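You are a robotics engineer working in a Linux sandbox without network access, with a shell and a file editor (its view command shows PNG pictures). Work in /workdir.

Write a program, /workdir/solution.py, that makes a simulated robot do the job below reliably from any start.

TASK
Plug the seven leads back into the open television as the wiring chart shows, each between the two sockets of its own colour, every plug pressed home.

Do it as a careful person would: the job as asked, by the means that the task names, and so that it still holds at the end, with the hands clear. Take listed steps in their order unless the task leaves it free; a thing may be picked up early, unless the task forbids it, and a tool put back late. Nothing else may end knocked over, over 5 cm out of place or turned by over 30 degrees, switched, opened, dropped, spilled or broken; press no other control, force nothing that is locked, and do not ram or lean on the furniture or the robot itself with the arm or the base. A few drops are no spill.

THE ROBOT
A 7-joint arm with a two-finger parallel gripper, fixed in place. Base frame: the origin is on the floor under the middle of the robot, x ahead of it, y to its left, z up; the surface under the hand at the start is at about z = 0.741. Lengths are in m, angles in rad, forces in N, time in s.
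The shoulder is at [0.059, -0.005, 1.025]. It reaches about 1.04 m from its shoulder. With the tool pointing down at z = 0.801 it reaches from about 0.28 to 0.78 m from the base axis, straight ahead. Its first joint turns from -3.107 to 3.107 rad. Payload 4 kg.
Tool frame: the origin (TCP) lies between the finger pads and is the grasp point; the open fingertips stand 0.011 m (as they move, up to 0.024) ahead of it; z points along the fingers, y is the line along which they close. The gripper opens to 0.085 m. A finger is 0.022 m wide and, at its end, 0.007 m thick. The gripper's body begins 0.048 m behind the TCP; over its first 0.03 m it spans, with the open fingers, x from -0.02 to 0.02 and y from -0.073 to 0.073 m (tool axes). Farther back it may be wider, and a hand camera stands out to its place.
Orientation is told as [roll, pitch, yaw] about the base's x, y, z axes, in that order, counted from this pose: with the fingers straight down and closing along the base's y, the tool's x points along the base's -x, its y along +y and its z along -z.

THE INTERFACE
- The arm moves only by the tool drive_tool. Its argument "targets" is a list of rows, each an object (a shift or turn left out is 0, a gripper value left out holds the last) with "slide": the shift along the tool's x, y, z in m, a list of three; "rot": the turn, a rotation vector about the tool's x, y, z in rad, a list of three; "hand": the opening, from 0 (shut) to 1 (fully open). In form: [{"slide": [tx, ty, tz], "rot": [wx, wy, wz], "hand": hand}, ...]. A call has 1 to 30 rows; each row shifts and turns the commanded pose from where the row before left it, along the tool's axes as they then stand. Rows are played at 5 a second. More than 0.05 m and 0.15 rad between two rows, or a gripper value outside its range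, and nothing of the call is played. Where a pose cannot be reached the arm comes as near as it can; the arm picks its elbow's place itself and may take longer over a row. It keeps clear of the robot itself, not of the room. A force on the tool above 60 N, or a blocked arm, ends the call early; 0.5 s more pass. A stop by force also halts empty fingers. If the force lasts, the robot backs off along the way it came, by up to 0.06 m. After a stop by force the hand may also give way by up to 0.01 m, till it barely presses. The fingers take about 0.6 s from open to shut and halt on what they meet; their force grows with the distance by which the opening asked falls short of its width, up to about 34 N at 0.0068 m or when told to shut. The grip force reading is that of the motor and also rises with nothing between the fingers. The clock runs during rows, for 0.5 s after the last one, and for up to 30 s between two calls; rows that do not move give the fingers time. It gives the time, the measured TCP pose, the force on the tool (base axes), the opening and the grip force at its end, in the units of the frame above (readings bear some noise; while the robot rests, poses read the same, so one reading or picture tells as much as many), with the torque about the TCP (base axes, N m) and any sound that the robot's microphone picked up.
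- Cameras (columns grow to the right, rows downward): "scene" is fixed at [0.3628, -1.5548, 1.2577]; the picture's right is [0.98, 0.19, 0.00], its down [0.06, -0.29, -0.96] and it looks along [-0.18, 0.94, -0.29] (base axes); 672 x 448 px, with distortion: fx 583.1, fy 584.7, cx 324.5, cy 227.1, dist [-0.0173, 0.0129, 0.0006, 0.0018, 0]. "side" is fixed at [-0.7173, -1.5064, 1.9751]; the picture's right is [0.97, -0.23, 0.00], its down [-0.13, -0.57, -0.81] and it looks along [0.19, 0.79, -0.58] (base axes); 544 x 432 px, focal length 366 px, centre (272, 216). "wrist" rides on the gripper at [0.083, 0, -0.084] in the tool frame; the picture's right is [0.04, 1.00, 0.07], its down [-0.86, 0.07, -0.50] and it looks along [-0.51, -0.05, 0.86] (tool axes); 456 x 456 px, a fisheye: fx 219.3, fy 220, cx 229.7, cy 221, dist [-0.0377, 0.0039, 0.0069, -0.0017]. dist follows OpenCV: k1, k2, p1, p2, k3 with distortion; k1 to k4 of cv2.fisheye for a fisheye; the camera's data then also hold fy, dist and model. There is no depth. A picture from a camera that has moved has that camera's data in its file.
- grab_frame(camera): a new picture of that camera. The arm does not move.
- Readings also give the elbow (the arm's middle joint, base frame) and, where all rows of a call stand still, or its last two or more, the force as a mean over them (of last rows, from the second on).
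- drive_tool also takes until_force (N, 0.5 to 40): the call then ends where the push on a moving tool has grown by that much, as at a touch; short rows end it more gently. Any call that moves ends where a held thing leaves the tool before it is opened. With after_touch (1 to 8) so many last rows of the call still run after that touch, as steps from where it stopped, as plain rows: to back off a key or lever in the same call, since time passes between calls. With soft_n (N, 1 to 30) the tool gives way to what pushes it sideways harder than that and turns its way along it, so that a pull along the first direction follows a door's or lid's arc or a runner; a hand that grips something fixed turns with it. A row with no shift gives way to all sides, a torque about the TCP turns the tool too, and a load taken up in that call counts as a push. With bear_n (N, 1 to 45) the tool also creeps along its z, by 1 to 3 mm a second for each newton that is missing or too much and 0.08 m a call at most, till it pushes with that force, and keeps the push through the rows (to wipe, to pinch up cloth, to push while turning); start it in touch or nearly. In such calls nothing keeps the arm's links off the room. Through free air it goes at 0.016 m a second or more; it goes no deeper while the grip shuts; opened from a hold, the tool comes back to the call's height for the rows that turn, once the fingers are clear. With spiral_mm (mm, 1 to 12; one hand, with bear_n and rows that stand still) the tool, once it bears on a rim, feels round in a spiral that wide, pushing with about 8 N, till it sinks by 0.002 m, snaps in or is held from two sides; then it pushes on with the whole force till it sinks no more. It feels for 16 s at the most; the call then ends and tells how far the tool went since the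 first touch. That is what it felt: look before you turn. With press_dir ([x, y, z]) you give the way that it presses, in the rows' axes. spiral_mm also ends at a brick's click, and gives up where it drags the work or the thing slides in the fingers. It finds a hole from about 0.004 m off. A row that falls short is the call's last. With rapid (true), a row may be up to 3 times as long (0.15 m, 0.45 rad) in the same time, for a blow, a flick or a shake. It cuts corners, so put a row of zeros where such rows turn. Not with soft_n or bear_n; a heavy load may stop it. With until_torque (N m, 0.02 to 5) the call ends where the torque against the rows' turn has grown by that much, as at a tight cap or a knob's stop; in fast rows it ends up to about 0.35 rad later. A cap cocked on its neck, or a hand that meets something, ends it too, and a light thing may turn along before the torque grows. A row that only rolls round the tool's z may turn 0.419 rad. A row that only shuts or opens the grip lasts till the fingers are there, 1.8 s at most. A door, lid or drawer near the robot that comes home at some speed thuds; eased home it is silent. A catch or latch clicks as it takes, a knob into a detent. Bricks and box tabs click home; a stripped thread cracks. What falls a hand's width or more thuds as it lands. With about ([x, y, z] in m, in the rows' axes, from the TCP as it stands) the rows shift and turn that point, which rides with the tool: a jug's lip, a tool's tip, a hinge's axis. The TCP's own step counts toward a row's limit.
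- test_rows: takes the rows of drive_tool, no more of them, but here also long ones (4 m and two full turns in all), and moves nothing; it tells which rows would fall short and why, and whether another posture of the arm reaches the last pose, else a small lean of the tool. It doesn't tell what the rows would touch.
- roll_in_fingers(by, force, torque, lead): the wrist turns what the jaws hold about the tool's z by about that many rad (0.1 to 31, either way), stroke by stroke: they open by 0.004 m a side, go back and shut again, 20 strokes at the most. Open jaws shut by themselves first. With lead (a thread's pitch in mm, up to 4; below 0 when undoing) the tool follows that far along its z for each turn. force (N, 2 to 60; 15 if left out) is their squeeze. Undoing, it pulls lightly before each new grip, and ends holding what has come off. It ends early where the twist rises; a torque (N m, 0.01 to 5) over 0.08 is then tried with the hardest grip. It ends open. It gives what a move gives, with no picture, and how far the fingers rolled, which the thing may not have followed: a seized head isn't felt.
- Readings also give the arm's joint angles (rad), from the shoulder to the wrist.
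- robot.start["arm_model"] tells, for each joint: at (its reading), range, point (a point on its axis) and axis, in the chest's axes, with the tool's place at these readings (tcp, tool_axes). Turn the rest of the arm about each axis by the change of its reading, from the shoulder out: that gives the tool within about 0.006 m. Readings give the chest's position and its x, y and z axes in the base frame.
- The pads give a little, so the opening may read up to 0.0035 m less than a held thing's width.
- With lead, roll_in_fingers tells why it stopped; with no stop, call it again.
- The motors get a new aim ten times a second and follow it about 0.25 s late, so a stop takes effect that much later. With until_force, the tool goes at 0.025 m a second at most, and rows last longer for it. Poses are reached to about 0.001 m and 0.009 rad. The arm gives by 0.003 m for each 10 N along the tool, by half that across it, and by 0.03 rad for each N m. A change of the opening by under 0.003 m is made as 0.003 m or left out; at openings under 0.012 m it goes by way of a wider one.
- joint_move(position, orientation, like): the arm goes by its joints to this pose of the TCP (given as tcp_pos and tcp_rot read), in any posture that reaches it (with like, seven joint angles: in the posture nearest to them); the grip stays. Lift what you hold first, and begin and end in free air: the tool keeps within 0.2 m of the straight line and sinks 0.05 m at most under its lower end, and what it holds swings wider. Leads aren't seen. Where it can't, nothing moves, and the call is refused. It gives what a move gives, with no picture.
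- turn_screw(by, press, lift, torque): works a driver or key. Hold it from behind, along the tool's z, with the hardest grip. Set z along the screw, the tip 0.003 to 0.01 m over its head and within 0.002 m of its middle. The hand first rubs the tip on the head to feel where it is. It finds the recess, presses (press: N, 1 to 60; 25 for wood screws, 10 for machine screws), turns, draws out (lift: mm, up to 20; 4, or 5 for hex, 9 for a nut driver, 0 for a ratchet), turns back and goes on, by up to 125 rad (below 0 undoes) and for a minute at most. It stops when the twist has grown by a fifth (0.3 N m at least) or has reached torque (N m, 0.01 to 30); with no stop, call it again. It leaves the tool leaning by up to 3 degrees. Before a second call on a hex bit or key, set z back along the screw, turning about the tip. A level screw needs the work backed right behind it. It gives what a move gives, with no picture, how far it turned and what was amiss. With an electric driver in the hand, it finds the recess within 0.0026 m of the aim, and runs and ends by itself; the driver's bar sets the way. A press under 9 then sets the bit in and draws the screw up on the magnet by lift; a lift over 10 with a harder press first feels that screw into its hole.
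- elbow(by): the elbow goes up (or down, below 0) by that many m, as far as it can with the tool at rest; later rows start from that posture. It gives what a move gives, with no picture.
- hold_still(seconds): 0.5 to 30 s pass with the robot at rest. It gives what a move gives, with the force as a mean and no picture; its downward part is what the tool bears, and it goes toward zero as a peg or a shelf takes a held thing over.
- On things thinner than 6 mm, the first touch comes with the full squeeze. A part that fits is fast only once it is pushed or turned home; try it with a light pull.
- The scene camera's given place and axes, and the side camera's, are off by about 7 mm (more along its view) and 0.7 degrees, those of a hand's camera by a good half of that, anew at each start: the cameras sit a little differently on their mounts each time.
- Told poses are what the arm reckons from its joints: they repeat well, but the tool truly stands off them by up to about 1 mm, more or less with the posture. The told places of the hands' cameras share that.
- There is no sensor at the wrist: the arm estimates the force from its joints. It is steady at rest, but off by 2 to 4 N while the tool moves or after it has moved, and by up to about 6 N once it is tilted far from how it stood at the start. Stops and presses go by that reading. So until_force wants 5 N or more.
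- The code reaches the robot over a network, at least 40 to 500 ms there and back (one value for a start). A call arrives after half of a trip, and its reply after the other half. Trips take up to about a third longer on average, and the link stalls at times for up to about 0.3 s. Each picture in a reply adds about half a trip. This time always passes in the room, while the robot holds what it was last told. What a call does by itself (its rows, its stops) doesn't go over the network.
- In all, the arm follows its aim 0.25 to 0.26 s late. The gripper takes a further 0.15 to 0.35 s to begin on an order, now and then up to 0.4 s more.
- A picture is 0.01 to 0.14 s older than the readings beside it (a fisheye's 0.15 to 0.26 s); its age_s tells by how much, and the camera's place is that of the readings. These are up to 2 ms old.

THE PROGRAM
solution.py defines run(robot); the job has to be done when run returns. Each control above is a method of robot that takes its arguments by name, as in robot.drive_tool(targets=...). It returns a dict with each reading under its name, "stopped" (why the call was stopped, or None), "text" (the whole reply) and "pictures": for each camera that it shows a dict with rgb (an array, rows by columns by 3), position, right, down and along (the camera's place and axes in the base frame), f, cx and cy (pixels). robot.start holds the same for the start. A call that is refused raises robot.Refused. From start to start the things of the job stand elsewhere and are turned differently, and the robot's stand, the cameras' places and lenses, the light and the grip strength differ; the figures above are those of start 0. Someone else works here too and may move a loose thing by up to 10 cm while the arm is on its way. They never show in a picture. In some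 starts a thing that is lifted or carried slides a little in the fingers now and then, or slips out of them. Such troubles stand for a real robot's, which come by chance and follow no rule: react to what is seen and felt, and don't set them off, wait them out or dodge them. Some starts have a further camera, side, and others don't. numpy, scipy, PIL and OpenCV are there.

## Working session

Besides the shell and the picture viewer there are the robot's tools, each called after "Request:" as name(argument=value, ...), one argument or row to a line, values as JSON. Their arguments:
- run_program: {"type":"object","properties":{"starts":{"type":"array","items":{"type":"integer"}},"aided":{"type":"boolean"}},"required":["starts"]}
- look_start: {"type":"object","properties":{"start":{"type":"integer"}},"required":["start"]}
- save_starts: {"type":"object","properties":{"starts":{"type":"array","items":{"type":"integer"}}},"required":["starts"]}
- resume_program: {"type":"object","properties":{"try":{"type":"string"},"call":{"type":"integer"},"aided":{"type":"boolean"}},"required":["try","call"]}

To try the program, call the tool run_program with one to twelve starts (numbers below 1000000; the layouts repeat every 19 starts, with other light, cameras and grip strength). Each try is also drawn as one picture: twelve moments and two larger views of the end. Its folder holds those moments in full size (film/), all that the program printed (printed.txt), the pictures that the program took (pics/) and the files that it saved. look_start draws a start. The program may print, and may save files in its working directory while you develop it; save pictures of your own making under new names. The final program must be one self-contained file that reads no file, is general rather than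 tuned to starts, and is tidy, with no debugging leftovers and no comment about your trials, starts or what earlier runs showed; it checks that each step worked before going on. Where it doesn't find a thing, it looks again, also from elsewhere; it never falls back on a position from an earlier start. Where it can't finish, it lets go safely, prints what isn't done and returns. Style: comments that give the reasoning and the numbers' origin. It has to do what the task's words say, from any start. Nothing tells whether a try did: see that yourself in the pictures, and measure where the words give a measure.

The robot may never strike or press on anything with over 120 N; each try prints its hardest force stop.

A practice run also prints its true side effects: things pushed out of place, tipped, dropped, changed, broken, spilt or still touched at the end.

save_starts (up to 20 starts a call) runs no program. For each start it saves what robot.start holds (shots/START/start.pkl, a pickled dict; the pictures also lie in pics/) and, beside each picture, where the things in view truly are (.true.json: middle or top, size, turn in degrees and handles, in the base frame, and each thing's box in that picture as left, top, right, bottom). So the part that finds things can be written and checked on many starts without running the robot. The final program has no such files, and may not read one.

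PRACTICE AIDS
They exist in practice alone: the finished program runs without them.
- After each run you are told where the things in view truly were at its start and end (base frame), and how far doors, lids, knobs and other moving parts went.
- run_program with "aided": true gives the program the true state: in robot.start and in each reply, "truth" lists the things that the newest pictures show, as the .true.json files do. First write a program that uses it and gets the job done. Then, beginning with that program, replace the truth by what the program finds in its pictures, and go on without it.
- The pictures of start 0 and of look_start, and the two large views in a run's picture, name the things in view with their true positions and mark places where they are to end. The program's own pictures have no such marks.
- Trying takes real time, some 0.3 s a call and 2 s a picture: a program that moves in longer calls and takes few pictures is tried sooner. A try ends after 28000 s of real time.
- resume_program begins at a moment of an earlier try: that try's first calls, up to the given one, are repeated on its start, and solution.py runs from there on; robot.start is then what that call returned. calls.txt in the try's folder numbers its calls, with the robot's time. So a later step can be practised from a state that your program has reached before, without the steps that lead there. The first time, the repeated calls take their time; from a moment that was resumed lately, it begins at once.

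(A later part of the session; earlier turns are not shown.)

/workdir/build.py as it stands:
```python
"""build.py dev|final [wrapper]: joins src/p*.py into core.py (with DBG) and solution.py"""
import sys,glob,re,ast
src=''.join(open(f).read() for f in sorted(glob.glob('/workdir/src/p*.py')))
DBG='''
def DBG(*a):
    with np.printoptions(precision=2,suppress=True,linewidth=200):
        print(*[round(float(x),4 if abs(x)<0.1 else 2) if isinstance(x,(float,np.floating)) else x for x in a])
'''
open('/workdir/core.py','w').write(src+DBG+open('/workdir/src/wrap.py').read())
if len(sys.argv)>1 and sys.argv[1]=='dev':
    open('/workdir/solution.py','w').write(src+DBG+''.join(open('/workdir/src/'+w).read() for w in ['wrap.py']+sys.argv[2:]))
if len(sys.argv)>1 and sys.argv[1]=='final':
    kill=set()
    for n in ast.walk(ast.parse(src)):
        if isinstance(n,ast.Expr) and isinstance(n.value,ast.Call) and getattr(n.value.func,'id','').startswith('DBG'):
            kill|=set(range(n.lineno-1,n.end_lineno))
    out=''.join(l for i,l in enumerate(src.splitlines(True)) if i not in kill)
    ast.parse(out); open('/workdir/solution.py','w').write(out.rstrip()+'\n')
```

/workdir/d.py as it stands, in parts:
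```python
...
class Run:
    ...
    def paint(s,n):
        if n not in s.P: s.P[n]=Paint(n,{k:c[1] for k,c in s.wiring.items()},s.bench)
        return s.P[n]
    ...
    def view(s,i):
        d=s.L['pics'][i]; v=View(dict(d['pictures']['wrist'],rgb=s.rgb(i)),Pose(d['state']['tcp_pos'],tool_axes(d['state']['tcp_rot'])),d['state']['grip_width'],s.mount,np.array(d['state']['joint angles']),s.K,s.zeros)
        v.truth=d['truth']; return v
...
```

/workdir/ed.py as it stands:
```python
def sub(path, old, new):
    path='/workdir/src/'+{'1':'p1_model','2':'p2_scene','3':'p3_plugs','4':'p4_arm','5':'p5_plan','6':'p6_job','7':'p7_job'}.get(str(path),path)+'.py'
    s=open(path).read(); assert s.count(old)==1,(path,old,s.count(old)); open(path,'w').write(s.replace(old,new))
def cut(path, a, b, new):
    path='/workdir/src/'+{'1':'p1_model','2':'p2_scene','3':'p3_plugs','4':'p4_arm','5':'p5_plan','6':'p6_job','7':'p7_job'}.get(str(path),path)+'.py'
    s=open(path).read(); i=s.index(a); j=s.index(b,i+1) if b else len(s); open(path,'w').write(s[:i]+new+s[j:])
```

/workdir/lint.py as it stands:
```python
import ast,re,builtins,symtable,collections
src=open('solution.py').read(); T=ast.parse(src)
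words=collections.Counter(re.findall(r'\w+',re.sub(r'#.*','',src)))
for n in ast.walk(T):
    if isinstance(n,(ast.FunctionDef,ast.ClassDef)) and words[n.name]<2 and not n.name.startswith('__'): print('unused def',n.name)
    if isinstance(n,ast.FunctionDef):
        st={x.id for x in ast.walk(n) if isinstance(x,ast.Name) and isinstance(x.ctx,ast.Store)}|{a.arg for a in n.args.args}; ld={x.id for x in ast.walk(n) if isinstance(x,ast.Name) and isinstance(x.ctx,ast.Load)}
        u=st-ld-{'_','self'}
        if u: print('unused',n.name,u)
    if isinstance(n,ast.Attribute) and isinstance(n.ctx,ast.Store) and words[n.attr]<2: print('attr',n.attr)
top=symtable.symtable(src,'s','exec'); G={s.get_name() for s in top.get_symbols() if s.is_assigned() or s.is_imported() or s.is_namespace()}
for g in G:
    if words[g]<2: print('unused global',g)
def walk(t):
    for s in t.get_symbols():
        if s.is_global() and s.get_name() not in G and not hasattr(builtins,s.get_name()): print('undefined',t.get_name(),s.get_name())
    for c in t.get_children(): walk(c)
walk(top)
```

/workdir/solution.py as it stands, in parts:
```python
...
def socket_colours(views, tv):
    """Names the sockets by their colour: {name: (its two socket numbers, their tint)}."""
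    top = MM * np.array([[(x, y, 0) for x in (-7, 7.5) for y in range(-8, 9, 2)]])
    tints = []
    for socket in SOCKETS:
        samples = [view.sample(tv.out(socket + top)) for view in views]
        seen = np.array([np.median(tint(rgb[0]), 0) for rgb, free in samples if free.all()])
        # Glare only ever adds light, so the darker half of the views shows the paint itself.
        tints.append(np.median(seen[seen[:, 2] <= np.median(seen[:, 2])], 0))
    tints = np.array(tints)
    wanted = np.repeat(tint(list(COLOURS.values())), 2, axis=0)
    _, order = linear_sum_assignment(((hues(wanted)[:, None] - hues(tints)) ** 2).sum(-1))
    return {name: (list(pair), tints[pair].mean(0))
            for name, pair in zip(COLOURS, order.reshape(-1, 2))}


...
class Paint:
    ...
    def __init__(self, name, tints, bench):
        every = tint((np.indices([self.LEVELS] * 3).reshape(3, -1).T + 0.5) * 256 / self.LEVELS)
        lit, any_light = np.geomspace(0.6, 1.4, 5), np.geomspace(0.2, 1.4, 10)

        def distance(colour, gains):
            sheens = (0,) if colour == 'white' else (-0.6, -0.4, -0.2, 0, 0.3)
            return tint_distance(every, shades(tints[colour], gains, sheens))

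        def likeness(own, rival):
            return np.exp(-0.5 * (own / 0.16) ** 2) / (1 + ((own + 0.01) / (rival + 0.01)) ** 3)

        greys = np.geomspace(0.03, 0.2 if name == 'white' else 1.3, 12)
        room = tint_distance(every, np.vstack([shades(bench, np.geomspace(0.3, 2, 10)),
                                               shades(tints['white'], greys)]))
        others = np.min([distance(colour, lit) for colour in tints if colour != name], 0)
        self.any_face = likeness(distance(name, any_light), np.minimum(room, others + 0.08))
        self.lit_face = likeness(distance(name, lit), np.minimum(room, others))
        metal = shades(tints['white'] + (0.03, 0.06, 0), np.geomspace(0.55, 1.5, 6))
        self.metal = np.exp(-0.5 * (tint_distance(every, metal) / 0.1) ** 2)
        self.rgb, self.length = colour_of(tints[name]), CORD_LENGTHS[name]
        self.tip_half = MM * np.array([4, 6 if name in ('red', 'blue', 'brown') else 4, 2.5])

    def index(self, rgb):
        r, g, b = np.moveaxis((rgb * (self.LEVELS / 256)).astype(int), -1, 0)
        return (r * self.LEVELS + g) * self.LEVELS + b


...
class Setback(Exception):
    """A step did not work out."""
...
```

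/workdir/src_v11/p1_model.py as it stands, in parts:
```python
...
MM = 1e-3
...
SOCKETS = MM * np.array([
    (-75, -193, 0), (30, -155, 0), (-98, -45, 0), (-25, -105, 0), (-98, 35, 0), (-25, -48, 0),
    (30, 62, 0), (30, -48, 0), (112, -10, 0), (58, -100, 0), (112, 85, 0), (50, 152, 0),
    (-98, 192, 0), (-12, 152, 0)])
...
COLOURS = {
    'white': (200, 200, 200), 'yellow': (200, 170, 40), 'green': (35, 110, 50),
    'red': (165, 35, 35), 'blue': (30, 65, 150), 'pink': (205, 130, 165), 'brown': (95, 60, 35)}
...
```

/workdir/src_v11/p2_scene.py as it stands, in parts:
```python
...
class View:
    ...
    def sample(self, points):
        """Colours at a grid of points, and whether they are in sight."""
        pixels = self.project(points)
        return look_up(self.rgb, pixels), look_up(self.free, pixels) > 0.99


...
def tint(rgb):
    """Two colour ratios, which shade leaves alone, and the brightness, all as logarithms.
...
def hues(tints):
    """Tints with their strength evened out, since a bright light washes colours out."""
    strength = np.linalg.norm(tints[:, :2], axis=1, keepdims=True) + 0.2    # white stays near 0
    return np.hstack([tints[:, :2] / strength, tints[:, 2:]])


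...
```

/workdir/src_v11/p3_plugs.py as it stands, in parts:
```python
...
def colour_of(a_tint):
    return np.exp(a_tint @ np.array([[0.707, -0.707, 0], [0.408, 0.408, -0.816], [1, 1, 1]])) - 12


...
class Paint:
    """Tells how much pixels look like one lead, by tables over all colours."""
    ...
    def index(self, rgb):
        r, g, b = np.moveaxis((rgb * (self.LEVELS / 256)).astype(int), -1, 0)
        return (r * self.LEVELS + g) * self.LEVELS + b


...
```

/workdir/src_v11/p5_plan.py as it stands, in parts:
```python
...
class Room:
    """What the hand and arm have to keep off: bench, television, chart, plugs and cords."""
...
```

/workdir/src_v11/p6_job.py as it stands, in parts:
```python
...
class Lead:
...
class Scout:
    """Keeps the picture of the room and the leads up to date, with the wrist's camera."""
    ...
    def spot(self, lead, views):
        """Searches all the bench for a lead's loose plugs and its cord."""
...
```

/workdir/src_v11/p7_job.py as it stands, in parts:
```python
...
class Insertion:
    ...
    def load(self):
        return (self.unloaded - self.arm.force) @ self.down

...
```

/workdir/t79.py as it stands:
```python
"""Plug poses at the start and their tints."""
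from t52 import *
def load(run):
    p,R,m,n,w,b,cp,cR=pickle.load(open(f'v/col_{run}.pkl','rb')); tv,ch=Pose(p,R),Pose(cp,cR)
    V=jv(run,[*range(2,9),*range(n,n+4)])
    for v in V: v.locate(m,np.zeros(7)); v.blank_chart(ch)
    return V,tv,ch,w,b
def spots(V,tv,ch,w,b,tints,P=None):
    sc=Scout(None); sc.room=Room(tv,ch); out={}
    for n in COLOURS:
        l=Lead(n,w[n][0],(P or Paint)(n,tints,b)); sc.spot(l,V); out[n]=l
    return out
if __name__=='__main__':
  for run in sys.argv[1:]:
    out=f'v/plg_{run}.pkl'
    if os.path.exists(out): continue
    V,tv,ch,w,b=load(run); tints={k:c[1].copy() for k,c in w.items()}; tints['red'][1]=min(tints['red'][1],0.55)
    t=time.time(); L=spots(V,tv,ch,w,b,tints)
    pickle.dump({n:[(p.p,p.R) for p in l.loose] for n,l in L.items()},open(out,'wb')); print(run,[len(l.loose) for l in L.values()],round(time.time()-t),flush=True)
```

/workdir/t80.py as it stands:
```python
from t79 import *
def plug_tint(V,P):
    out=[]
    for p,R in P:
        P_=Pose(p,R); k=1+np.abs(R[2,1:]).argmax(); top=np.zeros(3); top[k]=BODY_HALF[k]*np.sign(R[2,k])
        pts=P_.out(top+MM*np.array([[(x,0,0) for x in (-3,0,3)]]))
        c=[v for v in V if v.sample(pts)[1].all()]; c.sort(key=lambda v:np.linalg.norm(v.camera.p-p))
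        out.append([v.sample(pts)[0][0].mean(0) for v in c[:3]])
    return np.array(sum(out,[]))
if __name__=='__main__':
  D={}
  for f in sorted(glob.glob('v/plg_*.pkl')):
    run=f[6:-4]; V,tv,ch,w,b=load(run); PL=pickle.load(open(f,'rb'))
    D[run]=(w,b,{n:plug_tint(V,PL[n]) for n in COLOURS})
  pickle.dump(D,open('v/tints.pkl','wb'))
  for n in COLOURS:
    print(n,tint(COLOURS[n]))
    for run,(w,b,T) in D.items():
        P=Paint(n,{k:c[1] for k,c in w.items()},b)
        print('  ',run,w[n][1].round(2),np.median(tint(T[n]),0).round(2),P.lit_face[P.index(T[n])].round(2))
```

```bash
cd /workdir; export OMP_NUM_THREADS=1 OPENBLAS_NUM_THREADS=1; python3 t80.py
```

```text
white [0.     0.     5.3566]
   027_start100 [0.02 0.04 5.48] [-0.   -0.    5.58] [0.5 0.6 0.5 0.5 0.5 0.5]
   027_start111 [-0.01  0.04  5.5 ] [0.   0.   5.59] [0.88 0.5  0.69 0.5  0.5  0.5 ]
   027_start113 [0.05 0.02 5.49] [0.06 0.03 5.36] [0.96 0.96 0.96 0.96 0.94 0.97]
   030_start73 [-0.01  0.06  5.26] [-0.    0.07  5.31] [0.98 0.98 1.   0.96 0.99 0.99]
   031_start119 [-0.   -0.    5.51] [ 0.   -0.    5.58] [0.5 0.5 0.5 0.5 0.5 0.5]
   031_start126 [-0.03  0.02  5.48] [0.   0.02 5.54] [0.67 0.5  0.67 0.22 0.42 0.05]
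   031_start129 [-0.03  0.02  5.43] [-0.02  0.02  5.47] [0.9  0.87 0.9  0.5  0.5  0.49]
   036_start148 [-0.04 -0.02  5.33] [-0.04 -0.02  5.36] [1.   0.98 1.   0.98 0.99 0.97]
   036_start150 [-0.05 -0.03  5.5 ] [-0.03 -0.02  5.54] [0.77 0.74 0.76 0.74 0.88 0.77]
   036_start158 [-0.   -0.03  5.47] [ 0.02 -0.    5.41] [0.73 0.79 0.73 0.46 0.81 0.46]
yellow [0.1079 1.0845 4.8373]
   027_start100 [0.05 0.63 5.25] [0.   0.5  5.37] [0.94 0.89 1.   0.95 0.99 0.99]
   027_start111 [0.03 0.68 5.23] [0.04 0.75 5.21] [0.99 0.98 0.96 0.93 0.98 0.98]
   027_start113 [0.17 0.82 5.09] [0.18 1.12 4.86] [0.85 0.97 0.91 0.96 0.87 0.98]
   030_start73 [0.1  0.67 4.93] [0.11 0.92 4.87] [0.98 0.99 0.93 0.96 0.89 0.9 ]
   031_start119 [-0.    0.29  5.38] [0.03 0.35 5.31] [0.4  0.59 0.87 0.99 0.84 0.95]
   031_start126 [-0.03  0.43  5.31] [0.03 0.68 5.26] [0.79 0.95 0.84 0.53 0.53 0.76]
   031_start129 [-0.    0.77  5.1 ] [0.02 0.78 5.11] [0.99 0.9  0.99 0.88 0.96 0.96]
   036_start148 [0.09 0.8  4.94] [0.04 0.88 4.95] [0.93 0.95 0.93 0.94 0.95 0.88]
   036_start150 [-0.02  0.53  5.26] [0.   0.54 5.26] [0.98 1.   0.99 0.98 0.95 0.98]
   036_start158 [0.   0.61 5.22] [0.09 0.7  5.11] [0.95 0.95 0.9  0.75 0.64 0.66]
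green [-0.6744  0.1632  4.2604]
   027_start100 [-0.28  0.22  4.78] [-0.34  0.28  4.83] [0.99 0.95 0.96 0.98 0.99 0.98]
   027_start111 [-0.4   0.25  4.66] [-0.4   0.21  4.61] [0.93 0.86 0.95 0.98 0.93 0.98]
   027_start113 [-0.31  0.22  4.59] [-0.4   0.21  4.57] [0.82 0.96 0.96 0.86 0.45 0.86]
   030_start73 [-0.31  0.21  4.45] [-0.35  0.22  4.58] [0.97 0.93 0.95 0.99 0.96 0.98]
   031_start119 [-0.39  0.2   4.9 ] [-0.37  0.22  4.94] [0.95 0.94 0.98 0.95 0.97 0.98]
   031_start126 [-0.35  0.19  4.85] [-0.43  0.22  4.55] [0.97 0.97 0.94 0.97 0.98 0.98]
   031_start129 [-0.41  0.14  4.65] [-0.46  0.21  4.62] [0.96 0.98 0.91 0.91 0.9  0.94]
   036_start148 [-0.41  0.15  4.48] [-0.44  0.09  4.58] [0.87 0.97 0.88 0.91 0.7  0.8 ]
   036_start150 [-0.35  0.08  4.82] [-0.38  0.12  4.93] [0.93 0.93 0.96 0.94 0.94 0.92]
   036_start158 [-0.42  0.17  4.73] [-0.4   0.14  4.65] [0.96 0.96 0.98 0.9  0.97 1.  ]
red [0.9375 0.541  4.2921]
   027_start100 [0.58 0.69 4.76] [0.62 0.41 4.97] [0.15 0.12 0.14 0.12 0.17 0.06]
   027_start111 [0.74 0.62 4.56] [0.66 0.52 4.6 ] [0.83 0.95 0.95 0.99 0.94 0.95]
   027_start113 [0.77 0.32 4.65] [0.83 0.43 4.51] [0.89 0.95 0.97 0.61 0.6  0.58]
   030_start73 [0.59 0.37 4.37] [0.64 0.39 4.54] [0.73 0.98 0.84 0.86 0.98 0.97]
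   031_start119 [0.65 0.61 4.72] [0.62 0.34 4.91] [0.55 0.56 0.52 0.39 0.38 0.56]
   031_start126 [0.62 0.72 4.68] [0.66 0.46 4.76] [0.47 0.44 0.58 0.26 0.36 0.38]
   031_start129 [0.57 0.62 4.58] [0.66 0.47 4.67] [0.36 0.35 0.6  0.46 0.38 0.43]
   036_start148 [0.67 0.34 4.52] [0.57 0.39 4.5 ] [0.86 0.66 0.51 0.89 0.63 0.9 ]
   036_start150 [0.48 0.41 4.79] [0.55 0.36 4.83] [0.91 0.85 0.85 0.8  0.82 0.81]
   036_start158 [0.75 0.88 4.49] [0.69 0.49 4.53] [0.43 0.43 0.48 0.04 0.11 0.02]
blue [-0.4285 -0.8542  4.3897]
   027_start100 [-0.1  -0.29  4.96] [-0.08 -0.24  5.05] [0.93 0.95 0.95 0.77 0.99 0.96]
   027_start111 [-0.24 -0.45  4.73] [-0.3  -0.56  4.89] [0.96 0.94 0.96 0.91 0.51 0.92]
   027_start113 [-0.29 -0.53  4.68] [-0.34 -0.68  4.46] [0.89 0.95 0.89 0.87 0.9  0.94]
   030_start73 [-0.29 -0.44  4.28] [-0.32 -0.52  4.31] [0.97 0.99 0.9  0.99 0.96 0.92]
   031_start119 [-0.2  -0.48  4.93] [-0.15 -0.39  4.92] [0.89 0.97 0.94 0.85 0.44 0.61]
   031_start126 [-0.16 -0.39  4.89] [-0.29 -0.55  4.89] [0.93 0.79 0.84 0.89 0.98 0.96]
   031_start129 [-0.25 -0.5   4.74] [-0.31 -0.55  4.78] [0.96 0.97 0.95 0.98 0.98 0.98]
   036_start148 [-0.39 -0.6   4.56] [-0.32 -0.67  4.53] [0.77 0.85 0.77 0.85 0.8  0.87]
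   036_start150 [-0.2  -0.45  4.9 ] [-0.28 -0.56  4.77] [0.96 0.99 0.88 0.96 0.99 0.95]
   036_start158 [-0.19 -0.54  4.79] [-0.21 -0.56  4.84] [0.97 0.87 0.9  0.97 0.36 0.99]
pink [ 0.2998 -0.0068  5.1706]
   027_start100 [0.23 0.16 5.26] [0.24 0.09 5.35] [0.93 0.84 0.9  0.81 0.87 0.86]
   027_start111 [0.26 0.12 5.22] [0.27 0.11 5.3 ] [0.98 0.97 0.95 0.95 0.99 0.97]
   027_start113 [0.33 0.01 5.24] [0.33 0.03 5.21] [0.98 0.99 0.98 0.98 0.99 0.95]
   030_start73 [0.24 0.07 4.96] [0.25 0.07 5.13] [0.99 0.98 0.99 1.   0.99 0.99]
   031_start119 [0.12 0.04 5.4 ] [0.14 0.01 5.42] [0.93 0.88 0.9  0.92 0.92 0.94]
   031_start126 [0.21 0.12 5.23] [0.28 0.08 5.27] [0.85 0.86 0.86 0.86 0.88 0.87]
   031_start129 [0.19 0.1  5.23] [0.22 0.05 5.3 ] [0.94 0.84 0.91 0.92 0.89 0.86]
   036_start148 [ 0.26 -0.01  5.07] [0.22 0.01 5.22] [0.96 0.96 0.99 0.97 0.94 0.97]
   036_start150 [0.13 0.01 5.33] [ 0.15 -0.01  5.45] [0.79 0.98 0.96 0.98 0.99 1.  ]
   036_start158 [0.28 0.09 5.18] [0.3  0.03 5.21] [0.94 0.89 0.94 0.93 0.94 0.88]
brown [0.2801 0.5097 4.2665]
   027_start100 [0.24 0.48 4.79] [0.23 0.36 4.91] [0.94 0.88 0.71 0.82 0.88 0.92]
   027_start111 [0.21 0.38 4.68] [0.2  0.35 4.76] [0.97 0.98 0.99 0.99 0.99 0.89]
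   027_start113 [0.23 0.23 4.81] [0.26 0.31 4.53] [1.   0.99 0.98 0.98 0.93 0.91]
   030_start73 [0.12 0.21 4.66] [0.18 0.31 4.45] [0.99 1.   0.98 1.   0.97 0.93]
   031_start119 [0.18 0.34 4.82] [0.19 0.27 4.79] [0.95 0.91 0.91 0.92 0.94 0.96]
   031_start126 [0.16 0.38 4.73] [0.19 0.32 4.78] [0.79 0.89 0.9  0.94 0.89 0.98]
   031_start129 [0.12 0.32 4.73] [0.15 0.28 4.8 ] [0.94 0.92 0.96 0.87 0.91 0.95]
   036_start148 [0.13 0.17 4.73] [0.11 0.18 4.7 ] [0.97 0.97 0.96 0.91 0.95 0.  ]
   036_start150 [0.1  0.22 4.85] [0.14 0.23 4.83] [0.92 0.93 0.95 0.93 0.98 0.94]
   036_start158 [0.22 0.41 4.71] [0.22 0.3  4.77] [0.95 0.88 0.94 0.92 0.87 0.79]
```

```bash
cd /workdir; export OMP_NUM_THREADS=1 OPENBLAS_NUM_THREADS=1; grep -c "not to be seen" runs/0[23]*/printed.txt | grep -v ":0"; cat > t81.py <<'E'
from d import *
D=pickle.load(open('v/tints.pkl','rb'))
for k in (0.58,0.63,0.68):
  print(k)
  for run,(w,b,T) in D.items():
    t={n:c[1].copy() for n,c in w.items()}; t['red'][1]=t['white'][1]+k*(t['red'][0]-t['white'][0])
    s=''
    for n in ('red','brown','pink'):
        P=Paint(n,t,b); s+=f' {n} {P.lit_face[P.index(T[n])].round(2)}'
    print('  ',run,s)
E
python3 t81.py; grep -n "not to be seen" -B14 -A3 src/p7_job.py; tail -50 src/p7_job.py; sed -n 300,375p src/p3_plugs.py
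```

```text
runs/020_start39/printed.txt:3
runs/021_start100/printed.txt:1
runs/027_start100/printed.txt:1
runs/027_start118/printed.txt:1
runs/036_start158/printed.txt:26
0.58
   027_start100  red [0.92 0.91 0.96 0.93 0.97 0.58] brown [0.95 0.88 0.92 0.82 0.88 0.92] pink [0.93 0.84 0.9  0.72 0.82 0.79]
   027_start111  red [0.96 0.9  0.73 0.75 0.83 0.8 ] brown [0.97 0.98 0.99 0.99 0.99 0.89] pink [0.98 0.97 0.95 0.95 0.99 0.97]
   027_start113  red [0.87 0.85 0.78 0.98 0.99 0.97] brown [1.   0.99 0.98 0.98 0.93 0.91] pink [0.98 0.99 0.98 0.98 0.99 0.95]
   030_start73  red [0.6  0.9  0.77 0.72 0.9  0.95] brown [0.99 1.   0.98 1.   0.97 0.93] pink [0.99 0.98 0.99 1.   0.99 0.99]
   031_start119  red [0.97 0.99 0.95 0.94 0.97 1.  ] brown [0.95 0.91 0.91 0.92 0.94 0.96] pink [0.93 0.88 0.9  0.92 0.92 0.94]
   031_start126  red [0.94 0.89 0.86 0.99 0.95 0.96] brown [0.79 0.89 0.9  0.94 0.89 0.98] pink [0.85 0.86 0.86 0.85 0.88 0.87]
   031_start129  red [1.   0.94 0.86 0.98 0.92 0.97] brown [0.94 0.92 0.96 0.87 0.91 0.95] pink [0.94 0.84 0.91 0.92 0.89 0.86]
   036_start148  red [0.92 0.83 0.69 0.96 0.6  0.94] brown [0.97 0.97 0.96 0.91 0.95 0.  ] pink [0.96 0.96 0.99 0.97 0.94 0.97]
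   036_start150  red [0.91 0.95 0.97 0.92 0.87 0.96] brown [0.92 0.93 0.95 0.93 0.98 0.94] pink [0.79 0.98 0.96 0.98 0.99 1.  ]
   036_start158  red [0.67 0.68 0.66 0.93 0.78 0.91] brown [0.95 0.88 0.94 0.92 0.87 0.79] pink [0.94 0.89 0.94 0.93 0.94 0.88]
0.63
   027_start100  red [0.96 0.93 0.9  0.95 0.91 0.78] brown [0.95 0.88 0.92 0.82 0.88 0.92] pink [0.93 0.84 0.9  0.75 0.84 0.81]
   027_start111  red [1.   0.96 0.87 0.85 0.92 0.91] brown [0.97 0.98 0.99 0.99 0.99 0.89] pink [0.98 0.97 0.95 0.95 0.99 0.97]
   027_start113  red [0.81 0.76 0.65 0.97 0.97 0.96] brown [1.   0.99 0.98 0.98 0.93 0.91] pink [0.98 0.99 0.98 0.98 0.99 0.95]
   030_start73  red [0.49 0.81 0.7  0.61 0.79 0.93] brown [0.99 1.   0.98 1.   0.97 0.93] pink [0.99 0.98 0.99 1.   0.99 0.99]
   031_start119  red [0.97 0.98 0.97 0.93 0.95 0.97] brown [0.95 0.91 0.91 0.92 0.94 0.96] pink [0.93 0.88 0.9  0.92 0.92 0.94]
   031_start126  red [0.98 0.96 0.94 1.   0.99 0.94] brown [0.79 0.89 0.9  0.94 0.89 0.98] pink [0.85 0.86 0.86 0.86 0.88 0.87]
   031_start129  red [0.96 0.98 0.92 0.94 0.96 0.96] brown [0.94 0.92 0.96 0.87 0.91 0.95] pink [0.94 0.84 0.91 0.92 0.89 0.86]
   036_start148  red [0.94 0.91 0.79 0.97 0.52 0.92] brown [0.97 0.97 0.96 0.91 0.95 0.  ] pink [0.96 0.96 0.99 0.97 0.94 0.97]
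   036_start150  red [0.95 0.96 0.97 0.97 0.96 0.99] brown [0.92 0.93 0.95 0.93 0.98 0.94] pink [0.79 0.98 0.96 0.98 0.99 1.  ]
   036_start158  red [0.79 0.81 0.8  0.99 0.89 0.93] brown [0.95 0.88 0.94 0.92 0.87 0.79] pink [0.94 0.89 0.94 0.93 0.94 0.88]
0.68
   027_start100  red [0.95 0.89 0.88 0.92 0.8  0.9 ] brown [0.95 0.88 0.92 0.82 0.88 0.92] pink [0.93 0.84 0.9  0.77 0.85 0.83]
   027_start111  red [0.98 0.95 0.96 0.94 0.96 0.98] brown [0.97 0.98 0.99 0.99 0.99 0.89] pink [0.98 0.97 0.95 0.95 0.99 0.97]
   027_start113  red [0.72 0.63 0.57 0.91 0.9  0.9 ] brown [1.   0.99 0.98 0.98 0.93 0.91] pink [0.98 0.99 0.98 0.98 0.99 0.95]
   030_start73  red [0.37 0.74 0.61 0.49 0.72 0.9 ] brown [0.99 1.   0.98 1.   0.97 0.93] pink [0.99 0.98 0.99 1.   0.99 0.99]
   031_start119  red [0.93 0.92 0.96 0.89 0.89 0.9 ] brown [0.95 0.91 0.91 0.92 0.94 0.96] pink [0.93 0.88 0.9  0.92 0.92 0.94]
   031_start126  red [0.99 0.97 0.98 0.96 0.98 0.95] brown [0.79 0.89 0.9  0.94 0.89 0.98] pink [0.85 0.86 0.86 0.86 0.88 0.87]
   031_start129  red [0.86 0.94 0.97 0.9  0.98 0.92] brown [0.94 0.92 0.96 0.87 0.91 0.95] pink [0.94 0.84 0.91 0.92 0.89 0.86]
   036_start148  red [0.97 0.94 0.89 0.95 0.43 0.86] brown [0.97 0.97 0.96 0.91 0.95 0.  ] pink [0.96 0.96 0.99 0.97 0.94 0.97]
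   036_start150  red [0.98 0.98 0.96 0.97 0.99 0.99] brown [0.92 0.93 0.95 0.93 0.98 0.94] pink [0.79 0.98 0.96 0.98 0.99 1.  ]
   036_start158  red [0.9  0.89 0.9  0.99 0.97 0.91] brown [0.95 0.88 0.94 0.92 0.87 0.79] pink [0.94 0.89 0.94 0.93 0.94 0.88]
141-        self.arm = Arm(robot)
142-        self.scout = Scout(self.arm)
143-        self.trail = []         # the hand's way since it last took hold of something
144-        self.turns_left = 56    # four for each plug; beyond that, more turns only add tangles
145-
146-    @property
147-    def room(self):
148-        return self.scout.room
149-
150-    def prepare(self, planner):
151-        """Looks closely at a lead's plugs, until the best plan is for one that has been seen."""
152-        lead, inspected = planner.lead, []
153-        if not lead.loose:
154-            lead.mirages = []
155:            raise Setback('it is not to be seen')
156-        while True:
157-            unseen = [plug for plug in lead.loose if plug not in inspected]
158-            plan = planner.plan() if inspected or len(unseen) > 1 else None
            first_plug = plan.socket is not None and plan.lying
            blocker = first_plug and self.scout.blocker(lead, plan.lying)
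            if blocker:
                DBG('   blocker', blocker.name)
                self.take_turn(blocker, True)
            else:
                self.carry_out(planner, plan)
        except (Setback, np.linalg.LinAlgError) as setback:     # a fit to nothing is singular
            print(f'{lead.name} lead: {setback}')
            lead.misses += 1

    def wire_lead(self, wanted):
        """Gives a lead up to nine turns for each plug, clearing the television of strays first."""
        patience = 9
        while patience and self.turns_left and not wanted.done:
            self.turns_left -= 1
            patience, seated = patience - 1, len(wanted.seated)
            DBG('==', wanted.name, len(wanted.seated), 't', self.arm.state['time_s'], DBGN())
            self.scout.follow_tv()
            self.scout.search()
            lead = self.scout.stray() or wanted
            self.take_turn(lead, lead is not wanted)
            if len(wanted.seated) > seated:
                patience = 9
            if 'pop' in self.arm.sounds:
                self.arm.sounds = ''
                self.scout.check_sockets()

    def wire(self):
        """Gives each lead its turns, then checks all sockets; three times round at the most."""
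        for _ in range(3):
            for lead in self.scout.leads:
                self.wire_lead(lead)
            self.scout.check_sockets()
            if all(lead.done for lead in self.scout.leads) or not self.turns_left:
                break


def run(robot):
    """Does the job, and says what is left undone if it cannot finish."""
    job = Job(robot)
    try:
        job.scout.survey()
        job.wire()
    except (Setback, robot.Refused) as trouble:
        print(f'Giving up: {trouble}')
    done = [lead.name for lead in job.scout.leads if lead.done]
    missing = [name for name in COLOURS if name not in done]
    print(f'Not plugged in at both ends: {", ".join(missing)}' if missing
          else 'All seven leads are plugged in.')
class Sketch:
    """Compares a close-up, pixel by pixel, with a drawn plug near the given poses.

    Each face is drawn in one shade, which is fitted, since the light is not known. The ground
    behind the plug is filled in from around it.
    """

    def __init__(self, close, paint, poses):
        self.close = close
        self.parts = [(TIP_MIDDLE, paint.tip_half), (np.zeros(3), BODY_HALF),
                      MM * np.array([(-12, 0, 0), (2, 3, 3)]),            # boot
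                      MM * np.array([(-17, 0, 0), (3, 1.7, 1.7)])]        # the cord's straight end
        self.step = max(close.grain, 0.7 * MM) / close.PIXEL
        outlines = close.project(np.array([q.p for q in poses]), np.array([q.R for q in poses]),
                                 MM * np.vstack([CORNERS * (11, 9, 6), CORNERS * (19, 6, 3)]))
        self.origin = outlines.min((0, 1)) - 7 * self.step
        outlines = np.round((outlines - self.origin) / self.step).astype(np.int32)
        self.grid = np.float32(np.indices(outlines.max((0, 1)) + 8).T)
        pixels = np.ascontiguousarray(self.origin + self.grid * self.step)
        self.rgb = cv2.GaussianBlur(look_up(close.sharp, pixels), (0, 0), 0.5)[..., :3]
        painted, _, black, free = np.moveaxis(look_up(close.marks, pixels), -1, 0)
        free, covered = np.float32(free > 0.9), np.zeros(free.shape, np.float32)
        for outline in outlines.reshape(-1, 8, 2):
            cv2.fillConvexPoly(covered, cv2.convexHull(outline), 1)
        # The television's black parts count as ground even right by the plug, or else they
        # would pass for its shaded faces.
        black = cv2.erode(np.float32((black > 0.9) & (painted < 0.2)), np.ones((3, 3)))
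        around = np.maximum(1 - cv2.dilate(covered, np.ones((5, 5))), 30 * black)
        around = free * around * (1.02 - painted) + 1e-6
        sums = np.dstack([self.rgb * around[..., None], around])
        sums = cv2.GaussianBlur(sums, (0, 0), 1.5) + 0.01 * cv2.GaussianBlur(sums, (0, 0), 6)
        self.ground = sums[..., :3] / sums[..., 3:]
        free = cv2.erode(free, np.ones((2, 2)), anchor=(0, 0))
        self.used = (free * cv2.dilate(covered, np.ones((9, 9))))[:-1, :-1] > 0
        self.unexplained = (self._features(self.rgb - self.ground) ** 2).sum()
        # A face may be much lighter or darker than expected, but its hue is off by little.
        metal, body = np.full(3, 170.0), 0.7 * paint.rgb
        self.shades = np.float32([metal] * 3 + [body] * 3 + [0.2 * metal, body])
        self.stiffness = 12 * block_diag(*[
            np.linalg.cholesky(np.linalg.inv(0.4 * np.outer(s, s) + 200 * (np.eye(3) + 1))).T
            for s in self.shades])

    def _features(self, image):
        """Steps between neighbours, which soft shadows hardly change, and a little of the level."""
        at = image[:-1, :-1][self.used]
        return np.vstack([at / 4, image[1:, :-1][self.used] - at, image[:-1, 1:][self.used] - at])

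    def _faces(self, pose, middle, half, blur):
        """How much of each pixel the three near faces of a box cover."""
        corners = self.close.project(pose.p[None], pose.R[None], middle + CORNERS * half)[0]
        eye = pose.into(self.close.eye) - middle
        quads = ((corners - self.origin) / self.step)[QUADS[np.arange(3), (eye > 0).astype(int)]]
        normals = unit((np.roll(quads, -1, 1) - quads)[..., ::-1] * (1, -1))
        normals *= np.sign((normals * (quads.mean(1)[:, None] - quads)).sum(-1))[..., None]
        inside = self.grid @ np.float32(normals.reshape(12, 2).T)
        inside -= np.float32((normals * quads).sum(-1).ravel())
        s = np.tanh(inside * np.float32(0.8 / blur))
        return (np.maximum(s[..., 0::4] + s[..., 2::4], 0) * np.float32((np.abs(eye) > half) / 4)
                * np.maximum(s[..., 1::4] + s[..., 3::4], 0))

    def misfit(self, pose, blur):
        layers = [self._faces(pose, middle, half, blur) for middle, half in self.parts]
        layers[2:] = [layer.sum(-1, keepdims=True) for layer in layers[2:]]
        left = np.float32(1)
        for layer in layers if pose.into(self.close.eye)[0] > 0 else layers[::-1]:     # near to far
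            total = layer.sum(-1, keepdims=True)
            layer *= np.minimum(left / (total + 1e-6), 1)
            left = np.maximum(left - total, 0)
        A = self._features(np.dstack(layers))
        b = self._features(self.rgb - left * self.ground) - A @ self.shades
        change = np.linalg.solve(np.kron(A.T @ A, np.eye(3)) + self.stiffness.T @ self.stiffness,
                                 (A.T @ b).ravel())
        return np.append(b - A @ np.float32(change.reshape(-1, 3)), self.stiffness @ change)


def descend(misfit, steps):
```

```bash
cd /workdir; export OMP_NUM_THREADS=1 OPENBLAS_NUM_THREADS=1; grep "not to be seen" runs/02*/printed.txt; cat > t82.py <<'E'
from t79 import *
run=sys.argv[1]
V,tv,ch,w,b=load(run); PL=pickle.load(open(f'v/plg_{run}.pkl','rb'))
core.DBG=lambda *a: print('      ',*a) if a[0]=='   found' else None
sc=Scout(None); sc.room=Room(tv,ch)
for fix,e in ((0,1),(0,0.5),(0,0.33),(1,1),(1,0.5),(1,0.33)):
    t={k:c[1].copy() for k,c in w.items()}
    if fix: t['red'][1]=t['white'][1]+0.6*(t['red'][0]-t['white'][0])
    P=Paint('red',t,b); P.any_face**=e; P.lit_face**=e
    l=Lead('red',w['red'][0],P); sc.spot(l,V)
    print(run,fix,e,[(round(min(np.linalg.norm(q.p-p) for p,_ in PL['red'])*1e3,1)) for q in l.loose],flush=True)
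E
(python3 t82.py 027_start100 > v/a.log &); python3 t82.py 036_start158; sleep 15; cat v/a.log; grep -n "tint\b\|tints" src/p[4-7]*.py
```

```text
runs/020_start39/printed.txt:green lead: it is not to be seen
runs/020_start39/printed.txt:red lead: it is not to be seen
runs/020_start39/printed.txt:blue lead: it is not to be seen
runs/021_start100/printed.txt:red lead: it is not to be seen
runs/027_start100/printed.txt:red lead: it is not to be seen
runs/027_start118/printed.txt:brown lead: it is not to be seen
          found red -0.25 None None
          found red -0.25 None None
036_start158 0 1 []
          found red 0.24901041042640443 [211. 386. -35.] None
          found red 0.3016444047718351 [-30. 288. -35.] [-27. 290. -35.]
036_start158 0 0.5 [np.float64(0.0), np.float64(0.0)]
          found red 0.359298142104888 [211. 386. -35.] None
          found red 0.4190860405748964 [-30. 288. -35.] [-26. 288. -35.]
036_start158 0 0.33 [np.float64(0.0), np.float64(0.0)]
          found red 0.44393109097816896 [-30. 288. -35.] None
          found red 0.5473818046492694 [211. 386. -35.] [206. 384. -37.]
036_start158 1 1 [np.float64(0.0), np.float64(0.1)]
          found red 0.5739020055928892 [-30. 288. -35.] None
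          found red 0.6870970150093326 [211. 386. -35.] [208. 385. -38.]
036_start158 1 0.5 [np.float64(0.0), np.float64(0.1)]
          found red 0.6424099210883915 [-30. 288. -35.] None
          found red 0.7536563380393784 [211. 386. -35.] [208. 384. -33.]
036_start158 1 0.33 [np.float64(0.0), np.float64(0.1)]
          found red 0.27674980054830073 [100. 281. -35.] None
          found red 0.39450105913851247 [-158.  265.  -35.] [-156.  267.  -34.]
027_start100 0 1 [np.float64(0.0), np.float64(0.0)]
          found red 0.4928077518852298 [100. 281. -35.] None
          found red 0.5908057088504927 [-158.  265.  -35.] [-155.  266.  -37.]
027_start100 0 0.5 [np.float64(0.1), np.float64(0.0)]
          found red 0.6089306623096271 [100. 281. -35.] None
          found red 0.7070581318542898 [-158.  265.  -35.] [-155.  266.  -34.]
027_start100 0 0.33 [np.float64(0.1), np.float64(0.0)]
          found red 0.8090405270867485 [-158.  265.  -35.] None
          found red 0.9254878814349352 [100. 281. -35.] [ 97. 279. -34.]
027_start100 1 1 [np.float64(0.0), np.float64(0.0)]
          found red 0.8709556422886093 [-158.  265.  -35.] None
          found red 1.0115519380694946 [100. 281. -35.] [ 97. 282. -33.]
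027_start100 1 0.5 [np.float64(0.0), np.float64(0.0)]
          found red 0.8870281508391108 [100. 281. -35.] None
          found red 1.034592992338015 [-158.  265.  -35.] [-155.  265.  -32.]
027_start100 1 0.33 [np.float64(0.0), np.float64(0.0)]
src/p6_job.py:82:        wiring, bench = socket_colours(near, tv), bench_tint(near, tv)
src/p6_job.py:87:        tints = {name: colour for name, (_, colour) in wiring.items()}
src/p6_job.py:88:        self.leads = [Lead(name, pair, Paint(name, tints, bench))
```

```bash
cd /workdir; export OMP_NUM_THREADS=1 OPENBLAS_NUM_THREADS=1; sed -n 105,134p src/p1_model.py; cat > t83.py <<'E'
from t79 import *
if not os.path.exists('v/socktints.pkl'):
    D={}
    for f in sorted(glob.glob('v/col_*.pkl')):
        run=f[6:-4]; V,tv,ch,w,b=load(run); views=V[:7]
        top = MM * np.array([[(x, y, 0) for x in (-7, 7.5) for y in range(-8, 9, 2)]]); tints=[]
        for socket in SOCKETS:
            samples = [view.sample(tv.out(socket + top)) for view in views]
            seen = np.array([np.median(tint(rgb[0]), 0) for rgb, free in samples if free.all()])
            tints.append(np.median(seen[seen[:, 2] <= np.median(seen[:, 2])], 0))
        D[run]=np.array(tints)
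    pickle.dump(D,open('v/socktints.pkl','wb'))
D=pickle.load(open('v/socktints.pkl','rb'))
names=list(COLOURS)
def margins(f,nominal):
    out=[]
    for run,t in D.items():
        W=f(np.repeat(nominal,2,axis=0)); C=((W[:,None]-f(t))**2).sum(-1); d=np.diag(C)
        S=(C+C.T-d[:,None]-d)/(2*((W[:,None]-W)**2).sum(-1)+1e-9); S[np.arange(14)[:,None]//2==np.arange(14)//2]=9
        i,j=np.unravel_index(S.argmin(),S.shape); out.append((round(float(S.min()),2),run[9:],names[i//2],names[j//2]))
    return sorted(out)[:7]
nom=tint(list(COLOURS.values())); med=np.median([t.reshape(7,2,3).mean(1) for t in D.values()],0)
print(len(D)); print(colour_of(med).round())
print('now',margins(hues,nom)); print('raw',margins(lambda t:t,nom)); print('both',margins(lambda t:np.hstack([hues(t),t[:,:2]]),nom))
print('med hues',margins(hues,med)); print('med raw',margins(lambda t:t,med)); print('med both',margins(lambda t:np.hstack([hues(t),t[:,:2]]),med))
for s in (0.4,0.6): print(s,margins(lambda t:np.hstack([t[:,:2]/(np.linalg.norm(t[:,:2],axis=1,keepdims=True)+s)*(0.6+s)/0.8,t[:,2:]]),nom))
E
time python3 t83.py
```

```text
def tool_axes(rpy):
    return Rotation.from_euler('xyz', rpy).as_matrix() @ TOOL_AT_ZERO


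def tool_rpy(R):
    return Rotation.from_matrix(R @ TOOL_AT_ZERO).as_euler('xyz')


# ---------------------------------------------------------------------------
# Shapes of the things, triangulated from wrist pictures. Where they stand is
# found anew in every run.
# ---------------------------------------------------------------------------

# Television frame: origin in the middle, level with the socket tops, x toward the chart,
# y to the left. Every socket's slot runs along y.
BENCH_Z = -40.5 * MM
SOCKETS = MM * np.array([
    (-75, -193, 0), (30, -155, 0), (-98, -45, 0), (-25, -105, 0), (-98, 35, 0), (-25, -48, 0),
    (30, 62, 0), (30, -48, 0), (112, -10, 0), (58, -100, 0), (112, 85, 0), (50, 152, 0),
    (-98, 192, 0), (-12, 152, 0)])
# Sockets are filled from the middle outward, so that no lead is laid out across a finished one.
SOCKET_TURNS = np.repeat([6, 1, 0, 2, 3, 4, 5], 2)
SOCKET_HALF, TV_HALF = MM * np.array([(10.5, 12.0), (135, 218)])

# Rough colours: they only name the sockets, whose true shades then tell the leads apart.
COLOURS = {
    'white': (200, 200, 200), 'yellow': (200, 170, 40), 'green': (35, 110, 50),
    'red': (165, 35, 35), 'blue': (30, 65, 150), 'pink': (205, 130, 165), 'brown': (95, 60, 35)}

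# The television's other parts as boxes: x from, x to, y from, y to, top (mm), rough colour.
72
[[233. 233. 231.]
 [236. 215.  88.]
 [ 79. 138.  83.]
 [192.  71.  66.]
 [ 72. 103. 168.]
 [217. 149. 171.]
 [143. 108.  87.]]
now [(0.28, '120', 'white', 'pink'), (0.28, '120', 'white', 'pink'), (0.28, '158', 'red', 'brown'), (0.28, '73', 'pink', 'brown'), (0.29, '120', 'white', 'pink'), (0.3, '100', 'red', 'brown'), (0.3, '54', 'pink', 'brown')]
raw [(0.08, '141', 'pink', 'yellow'), (0.14, '117', 'brown', 'pink'), (0.15, '73', 'pink', 'brown'), (0.18, '126', 'yellow', 'pink'), (0.18, '54', 'brown', 'pink'), (0.2, '126', 'yellow', 'pink'), (0.21, '119', 'yellow', 'pink')]
both [(0.26, '141', 'yellow', 'pink'), (0.27, '120', 'white', 'pink'), (0.27, '73', 'pink', 'brown'), (0.28, '120', 'white', 'pink'), (0.28, '120', 'white', 'pink'), (0.29, '54', 'pink', 'brown'), (0.3, '117', 'brown', 'pink')]
med hues [(0.28, '120', 'white', 'pink'), (0.28, '120', 'white', 'pink'), (0.29, '120', 'white', 'pink'), (0.48, '133', 'white', 'pink'), (0.54, '100', 'red', 'brown'), (0.57, '74', 'yellow', 'brown'), (0.58, '73', 'pink', 'brown')]
med raw [(0.19, '120', 'pink', 'white'), (0.19, '120', 'white', 'pink'), (0.2, '120', 'white', 'pink'), (0.22, '141', 'yellow', 'pink'), (0.25, '133', 'white', 'pink'), (0.32, '117', 'pink', 'brown'), (0.34, '73', 'brown', 'pink')]
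med both [(0.28, '120', 'white', 'pink'), (0.29, '120', 'pink', 'white'), (0.3, '120', 'white', 'pink'), (0.34, '141', 'yellow', 'brown'), (0.47, '133', 'white', 'pink'), (0.55, '119', 'yellow', 'pink'), (0.57, '126', 'yellow', 'pink')]
0.4 [(0.24, '73', 'pink', 'brown'), (0.25, '117', 'pink', 'brown'), (0.26, '54', 'pink', 'brown'), (0.27, '120', 'white', 'pink'), (0.28, '120', 'white', 'pink'), (0.28, '120', 'white', 'pink'), (0.3, '76', 'pink', 'brown')]
0.6 [(0.22, '117', 'pink', 'brown'), (0.22, '73', 'pink', 'brown'), (0.25, '54', 'pink', 'brown'), (0.26, '120', 'pink', 'white'), (0.26, '141', 'yellow', 'pink'), (0.27, '120', 'white', 'pink'), (0.27, '120', 'white', 'pink')]
real	0m24.071s
user	0m23.363s
sys	0m0.535s
```

```bash
cd /workdir; export OMP_NUM_THREADS=1 OPENBLAS_NUM_THREADS=1; cat > e8.py <<'E'
from ed import *
sub(2,'''    return {name: (list(pair), tints[pair].mean(0))
            for name, pair in zip(COLOURS, order.reshape(-1, 2))}
''','''    wiring = {name: (list(pair), tints[pair].mean(0))
              for name, pair in zip(COLOURS, order.reshape(-1, 2))}
    # Both red sockets stand on boards with hardly any blue, which can make their narrow rims look
    # orange. Red paint has as much blue as green: counted from white, its second ratio is 0.6 of
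    # its first.
    white, red = wiring['white'][1], wiring['red'][1]
    red[1] = white[1] + 0.6 * (red[0] - white[0])
    return wiring
''')
sub(3,'''        self.any_face = likeness(distance(name, any_light), np.minimum(room, others + 0.08))
        self.lit_face = likeness(distance(name, lit), np.minimum(room, others))
''','''        self.strict = (likeness(distance(name, any_light), np.minimum(room, others + 0.08)),
                       likeness(distance(name, lit), np.minimum(room, others)))
        self.any_face, self.lit_face = self.strict
''')
sub(3,'''    def index(self, rgb):
''','''    def loosen(self):
        """Makes do with a poorer match, for a lead that looks unlike its sockets."""
        self.any_face, self.lit_face = np.sqrt(self.strict)

    def index(self, rgb):
''')
sub(7,'''            lead.mirages = []
            raise Setback('it is not to be seen')
''','''            lead.mirages = []
            if lead.misses > 1:
                lead.paint.loosen()
            raise Setback('it is not to be seen')
''')
E
python3 e8.py; python3 build.py; python3 build.py final; python3 lint.py; awk 'length>100' solution.py; grep -c DBG solution.py; diff solution.py v/solution_036.py
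cat > t84.py <<'E'
from t79 import *
core.DBG=lambda *a: print('      ',*a) if a[0]=='   found' else None
for run in sys.argv[2:]:
    V,tv,ch,w,b=load(run); PL=pickle.load(open(f'v/plg_{run}.pkl','rb')); w=socket_colours(V[:7],tv)
    sc=Scout(None); sc.room=Room(tv,ch)
    for n in (COLOURS if sys.argv[1]=='loose' else ['red']):
        P=Paint(n,{k:c[1] for k,c in w.items()},b)
        if sys.argv[1]=='loose': P.loosen()
        l=Lead(n,w[n][0],P); sc.spot(l,V)
        print(run,n,P.any_face.dtype,[float(round(min(np.linalg.norm(q.p-p) for p,_ in PL[n])*1e3,1)) for q in l.loose],flush=True)
E
(python3 t84.py loose 036_start158 031_start126 > v/a.log &); python3 t84.py strict 036_start158 027_start100 030_start73 027_start113 036_start148 027_start111 031_start119 031_start120 031_start129 036_start150; sleep 45; grep -v found v/a.log
```

```text
unused def run
unused global run
0
492,499c492,493
<     wiring = {name: (list(pair), tints[pair].mean(0))
<               for name, pair in zip(COLOURS, order.reshape(-1, 2))}
<     # Both red sockets stand on boards with hardly any blue, which can make their narrow rims look
<     # orange. Red paint has as much blue as green: counted from white, its second ratio is 0.6 of
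<     # its first.
<     white, red = wiring['white'][1], wiring['red'][1]
<     red[1] = white[1] + 0.6 * (red[0] - white[0])
<     return wiring
---
>     return {name: (list(pair), tints[pair].mean(0))
>             for name, pair in zip(COLOURS, order.reshape(-1, 2))}
576,578c570,571
<         self.strict = (likeness(distance(name, any_light), np.minimum(room, others + 0.08)),
<                        likeness(distance(name, lit), np.minimum(room, others)))
<         self.any_face, self.lit_face = self.strict
---
>         self.any_face = likeness(distance(name, any_light), np.minimum(room, others + 0.08))
>         self.lit_face = likeness(distance(name, lit), np.minimum(room, others))
584,587d576
<     def loosen(self):
<         """Makes do with a poorer match, for a lead that looks unlike its sockets."""
<         self.any_face, self.lit_face = np.sqrt(self.strict)
< 
2480,2481d2468
<             if lead.misses > 1:
<                 lead.paint.loosen()
          found red 0.44393109097816896 [-30. 288. -35.] None
          found red 0.5473818046492694 [211. 386. -35.] [206. 384. -37.]
036_start158 red float32 [0.0, 0.1]
          found red 0.8090405270867485 [-158.  265.  -35.] None
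          found red 0.9254878814349352 [100. 281. -35.] [ 97. 279. -34.]
027_start100 red float32 [0.0, 0.0]
          found red 0.47520261680039155 [  3. 381. -36.] None
          found red 0.606790555816319 [251. 318. -36.] [247. 318. -35.]
030_start73 red float32 [0.0, 0.1]
          found red 0.6198209496819849 [231. 321. -35.] None
          found red 0.7150037477073808 [-27. 297. -35.] [-24. 297. -34.]
027_start113 red float32 [0.1, 0.0]
          found red 0.4356605181842467 [133. 301. -35.] None
          found red 0.33717953314200144 [-126.  290.  -35.] [-123.  289.  -34.]
036_start148 red float32 [0.0, 0.0]
          found red 0.5766030864651509 [  4. 380. -35.] None
          found red 0.6298723343935001 [251. 319. -35.] [247. 317. -36.]
027_start111 red float32 [0.0, 0.0]
          found red 0.7118107807167067 [100. 281. -35.] None
          found red 0.8141659779744748 [-158.  265.  -35.] [-155.  267.  -36.]
031_start119 red float32 [0.0, 0.0]
          found red 0.5663715185997678 [173. 339. -35.] None
          found red 0.22102255041021776 [-63. 382. -35.] [-79. 372. -34.]
031_start120 red float32 [0.0, 0.0]
          found red 0.6985748237029648 [-126.  290.  -35.] None
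          found red 0.8156140865302172 [133. 302. -35.] [130. 300. -34.]
031_start129 red float32 [0.0, 0.1]
          found red 0.8139990830710083 [-29. 347. -36.] None
          found red 0.8406039858221089 [230. 336. -35.] [227. 334. -34.]
036_start150 red float32 [0.0, 0.0]
036_start158 white float32 [0.0, 0.0]
036_start158 yellow float32 [0.0, 0.0]
036_start158 green float32 [0.0, 0.0]
036_start158 red float32 [0.0, 0.1]
036_start158 blue float32 [0.0, 0.0]
036_start158 pink float32 [0.0, 0.0]
036_start158 brown float32 [0.0, 0.0]
031_start126 white float32 [0.0, 0.0]
031_start126 yellow float32 [0.0, 0.0]
031_start126 green float32 [0.0, 0.0]
031_start126 red float32 [0.0, 0.1]
031_start126 blue float32 [0.1, 0.2]
031_start126 pink float32 [0.0, 0.1]
031_start126 brown float32 [0.0, 0.1]
```

```bash
cd /workdir; cp solution.py v/solution_037.py; cp -r src src_v12; python3 -c "import solution; print('ok')"
```

```text
ok
```

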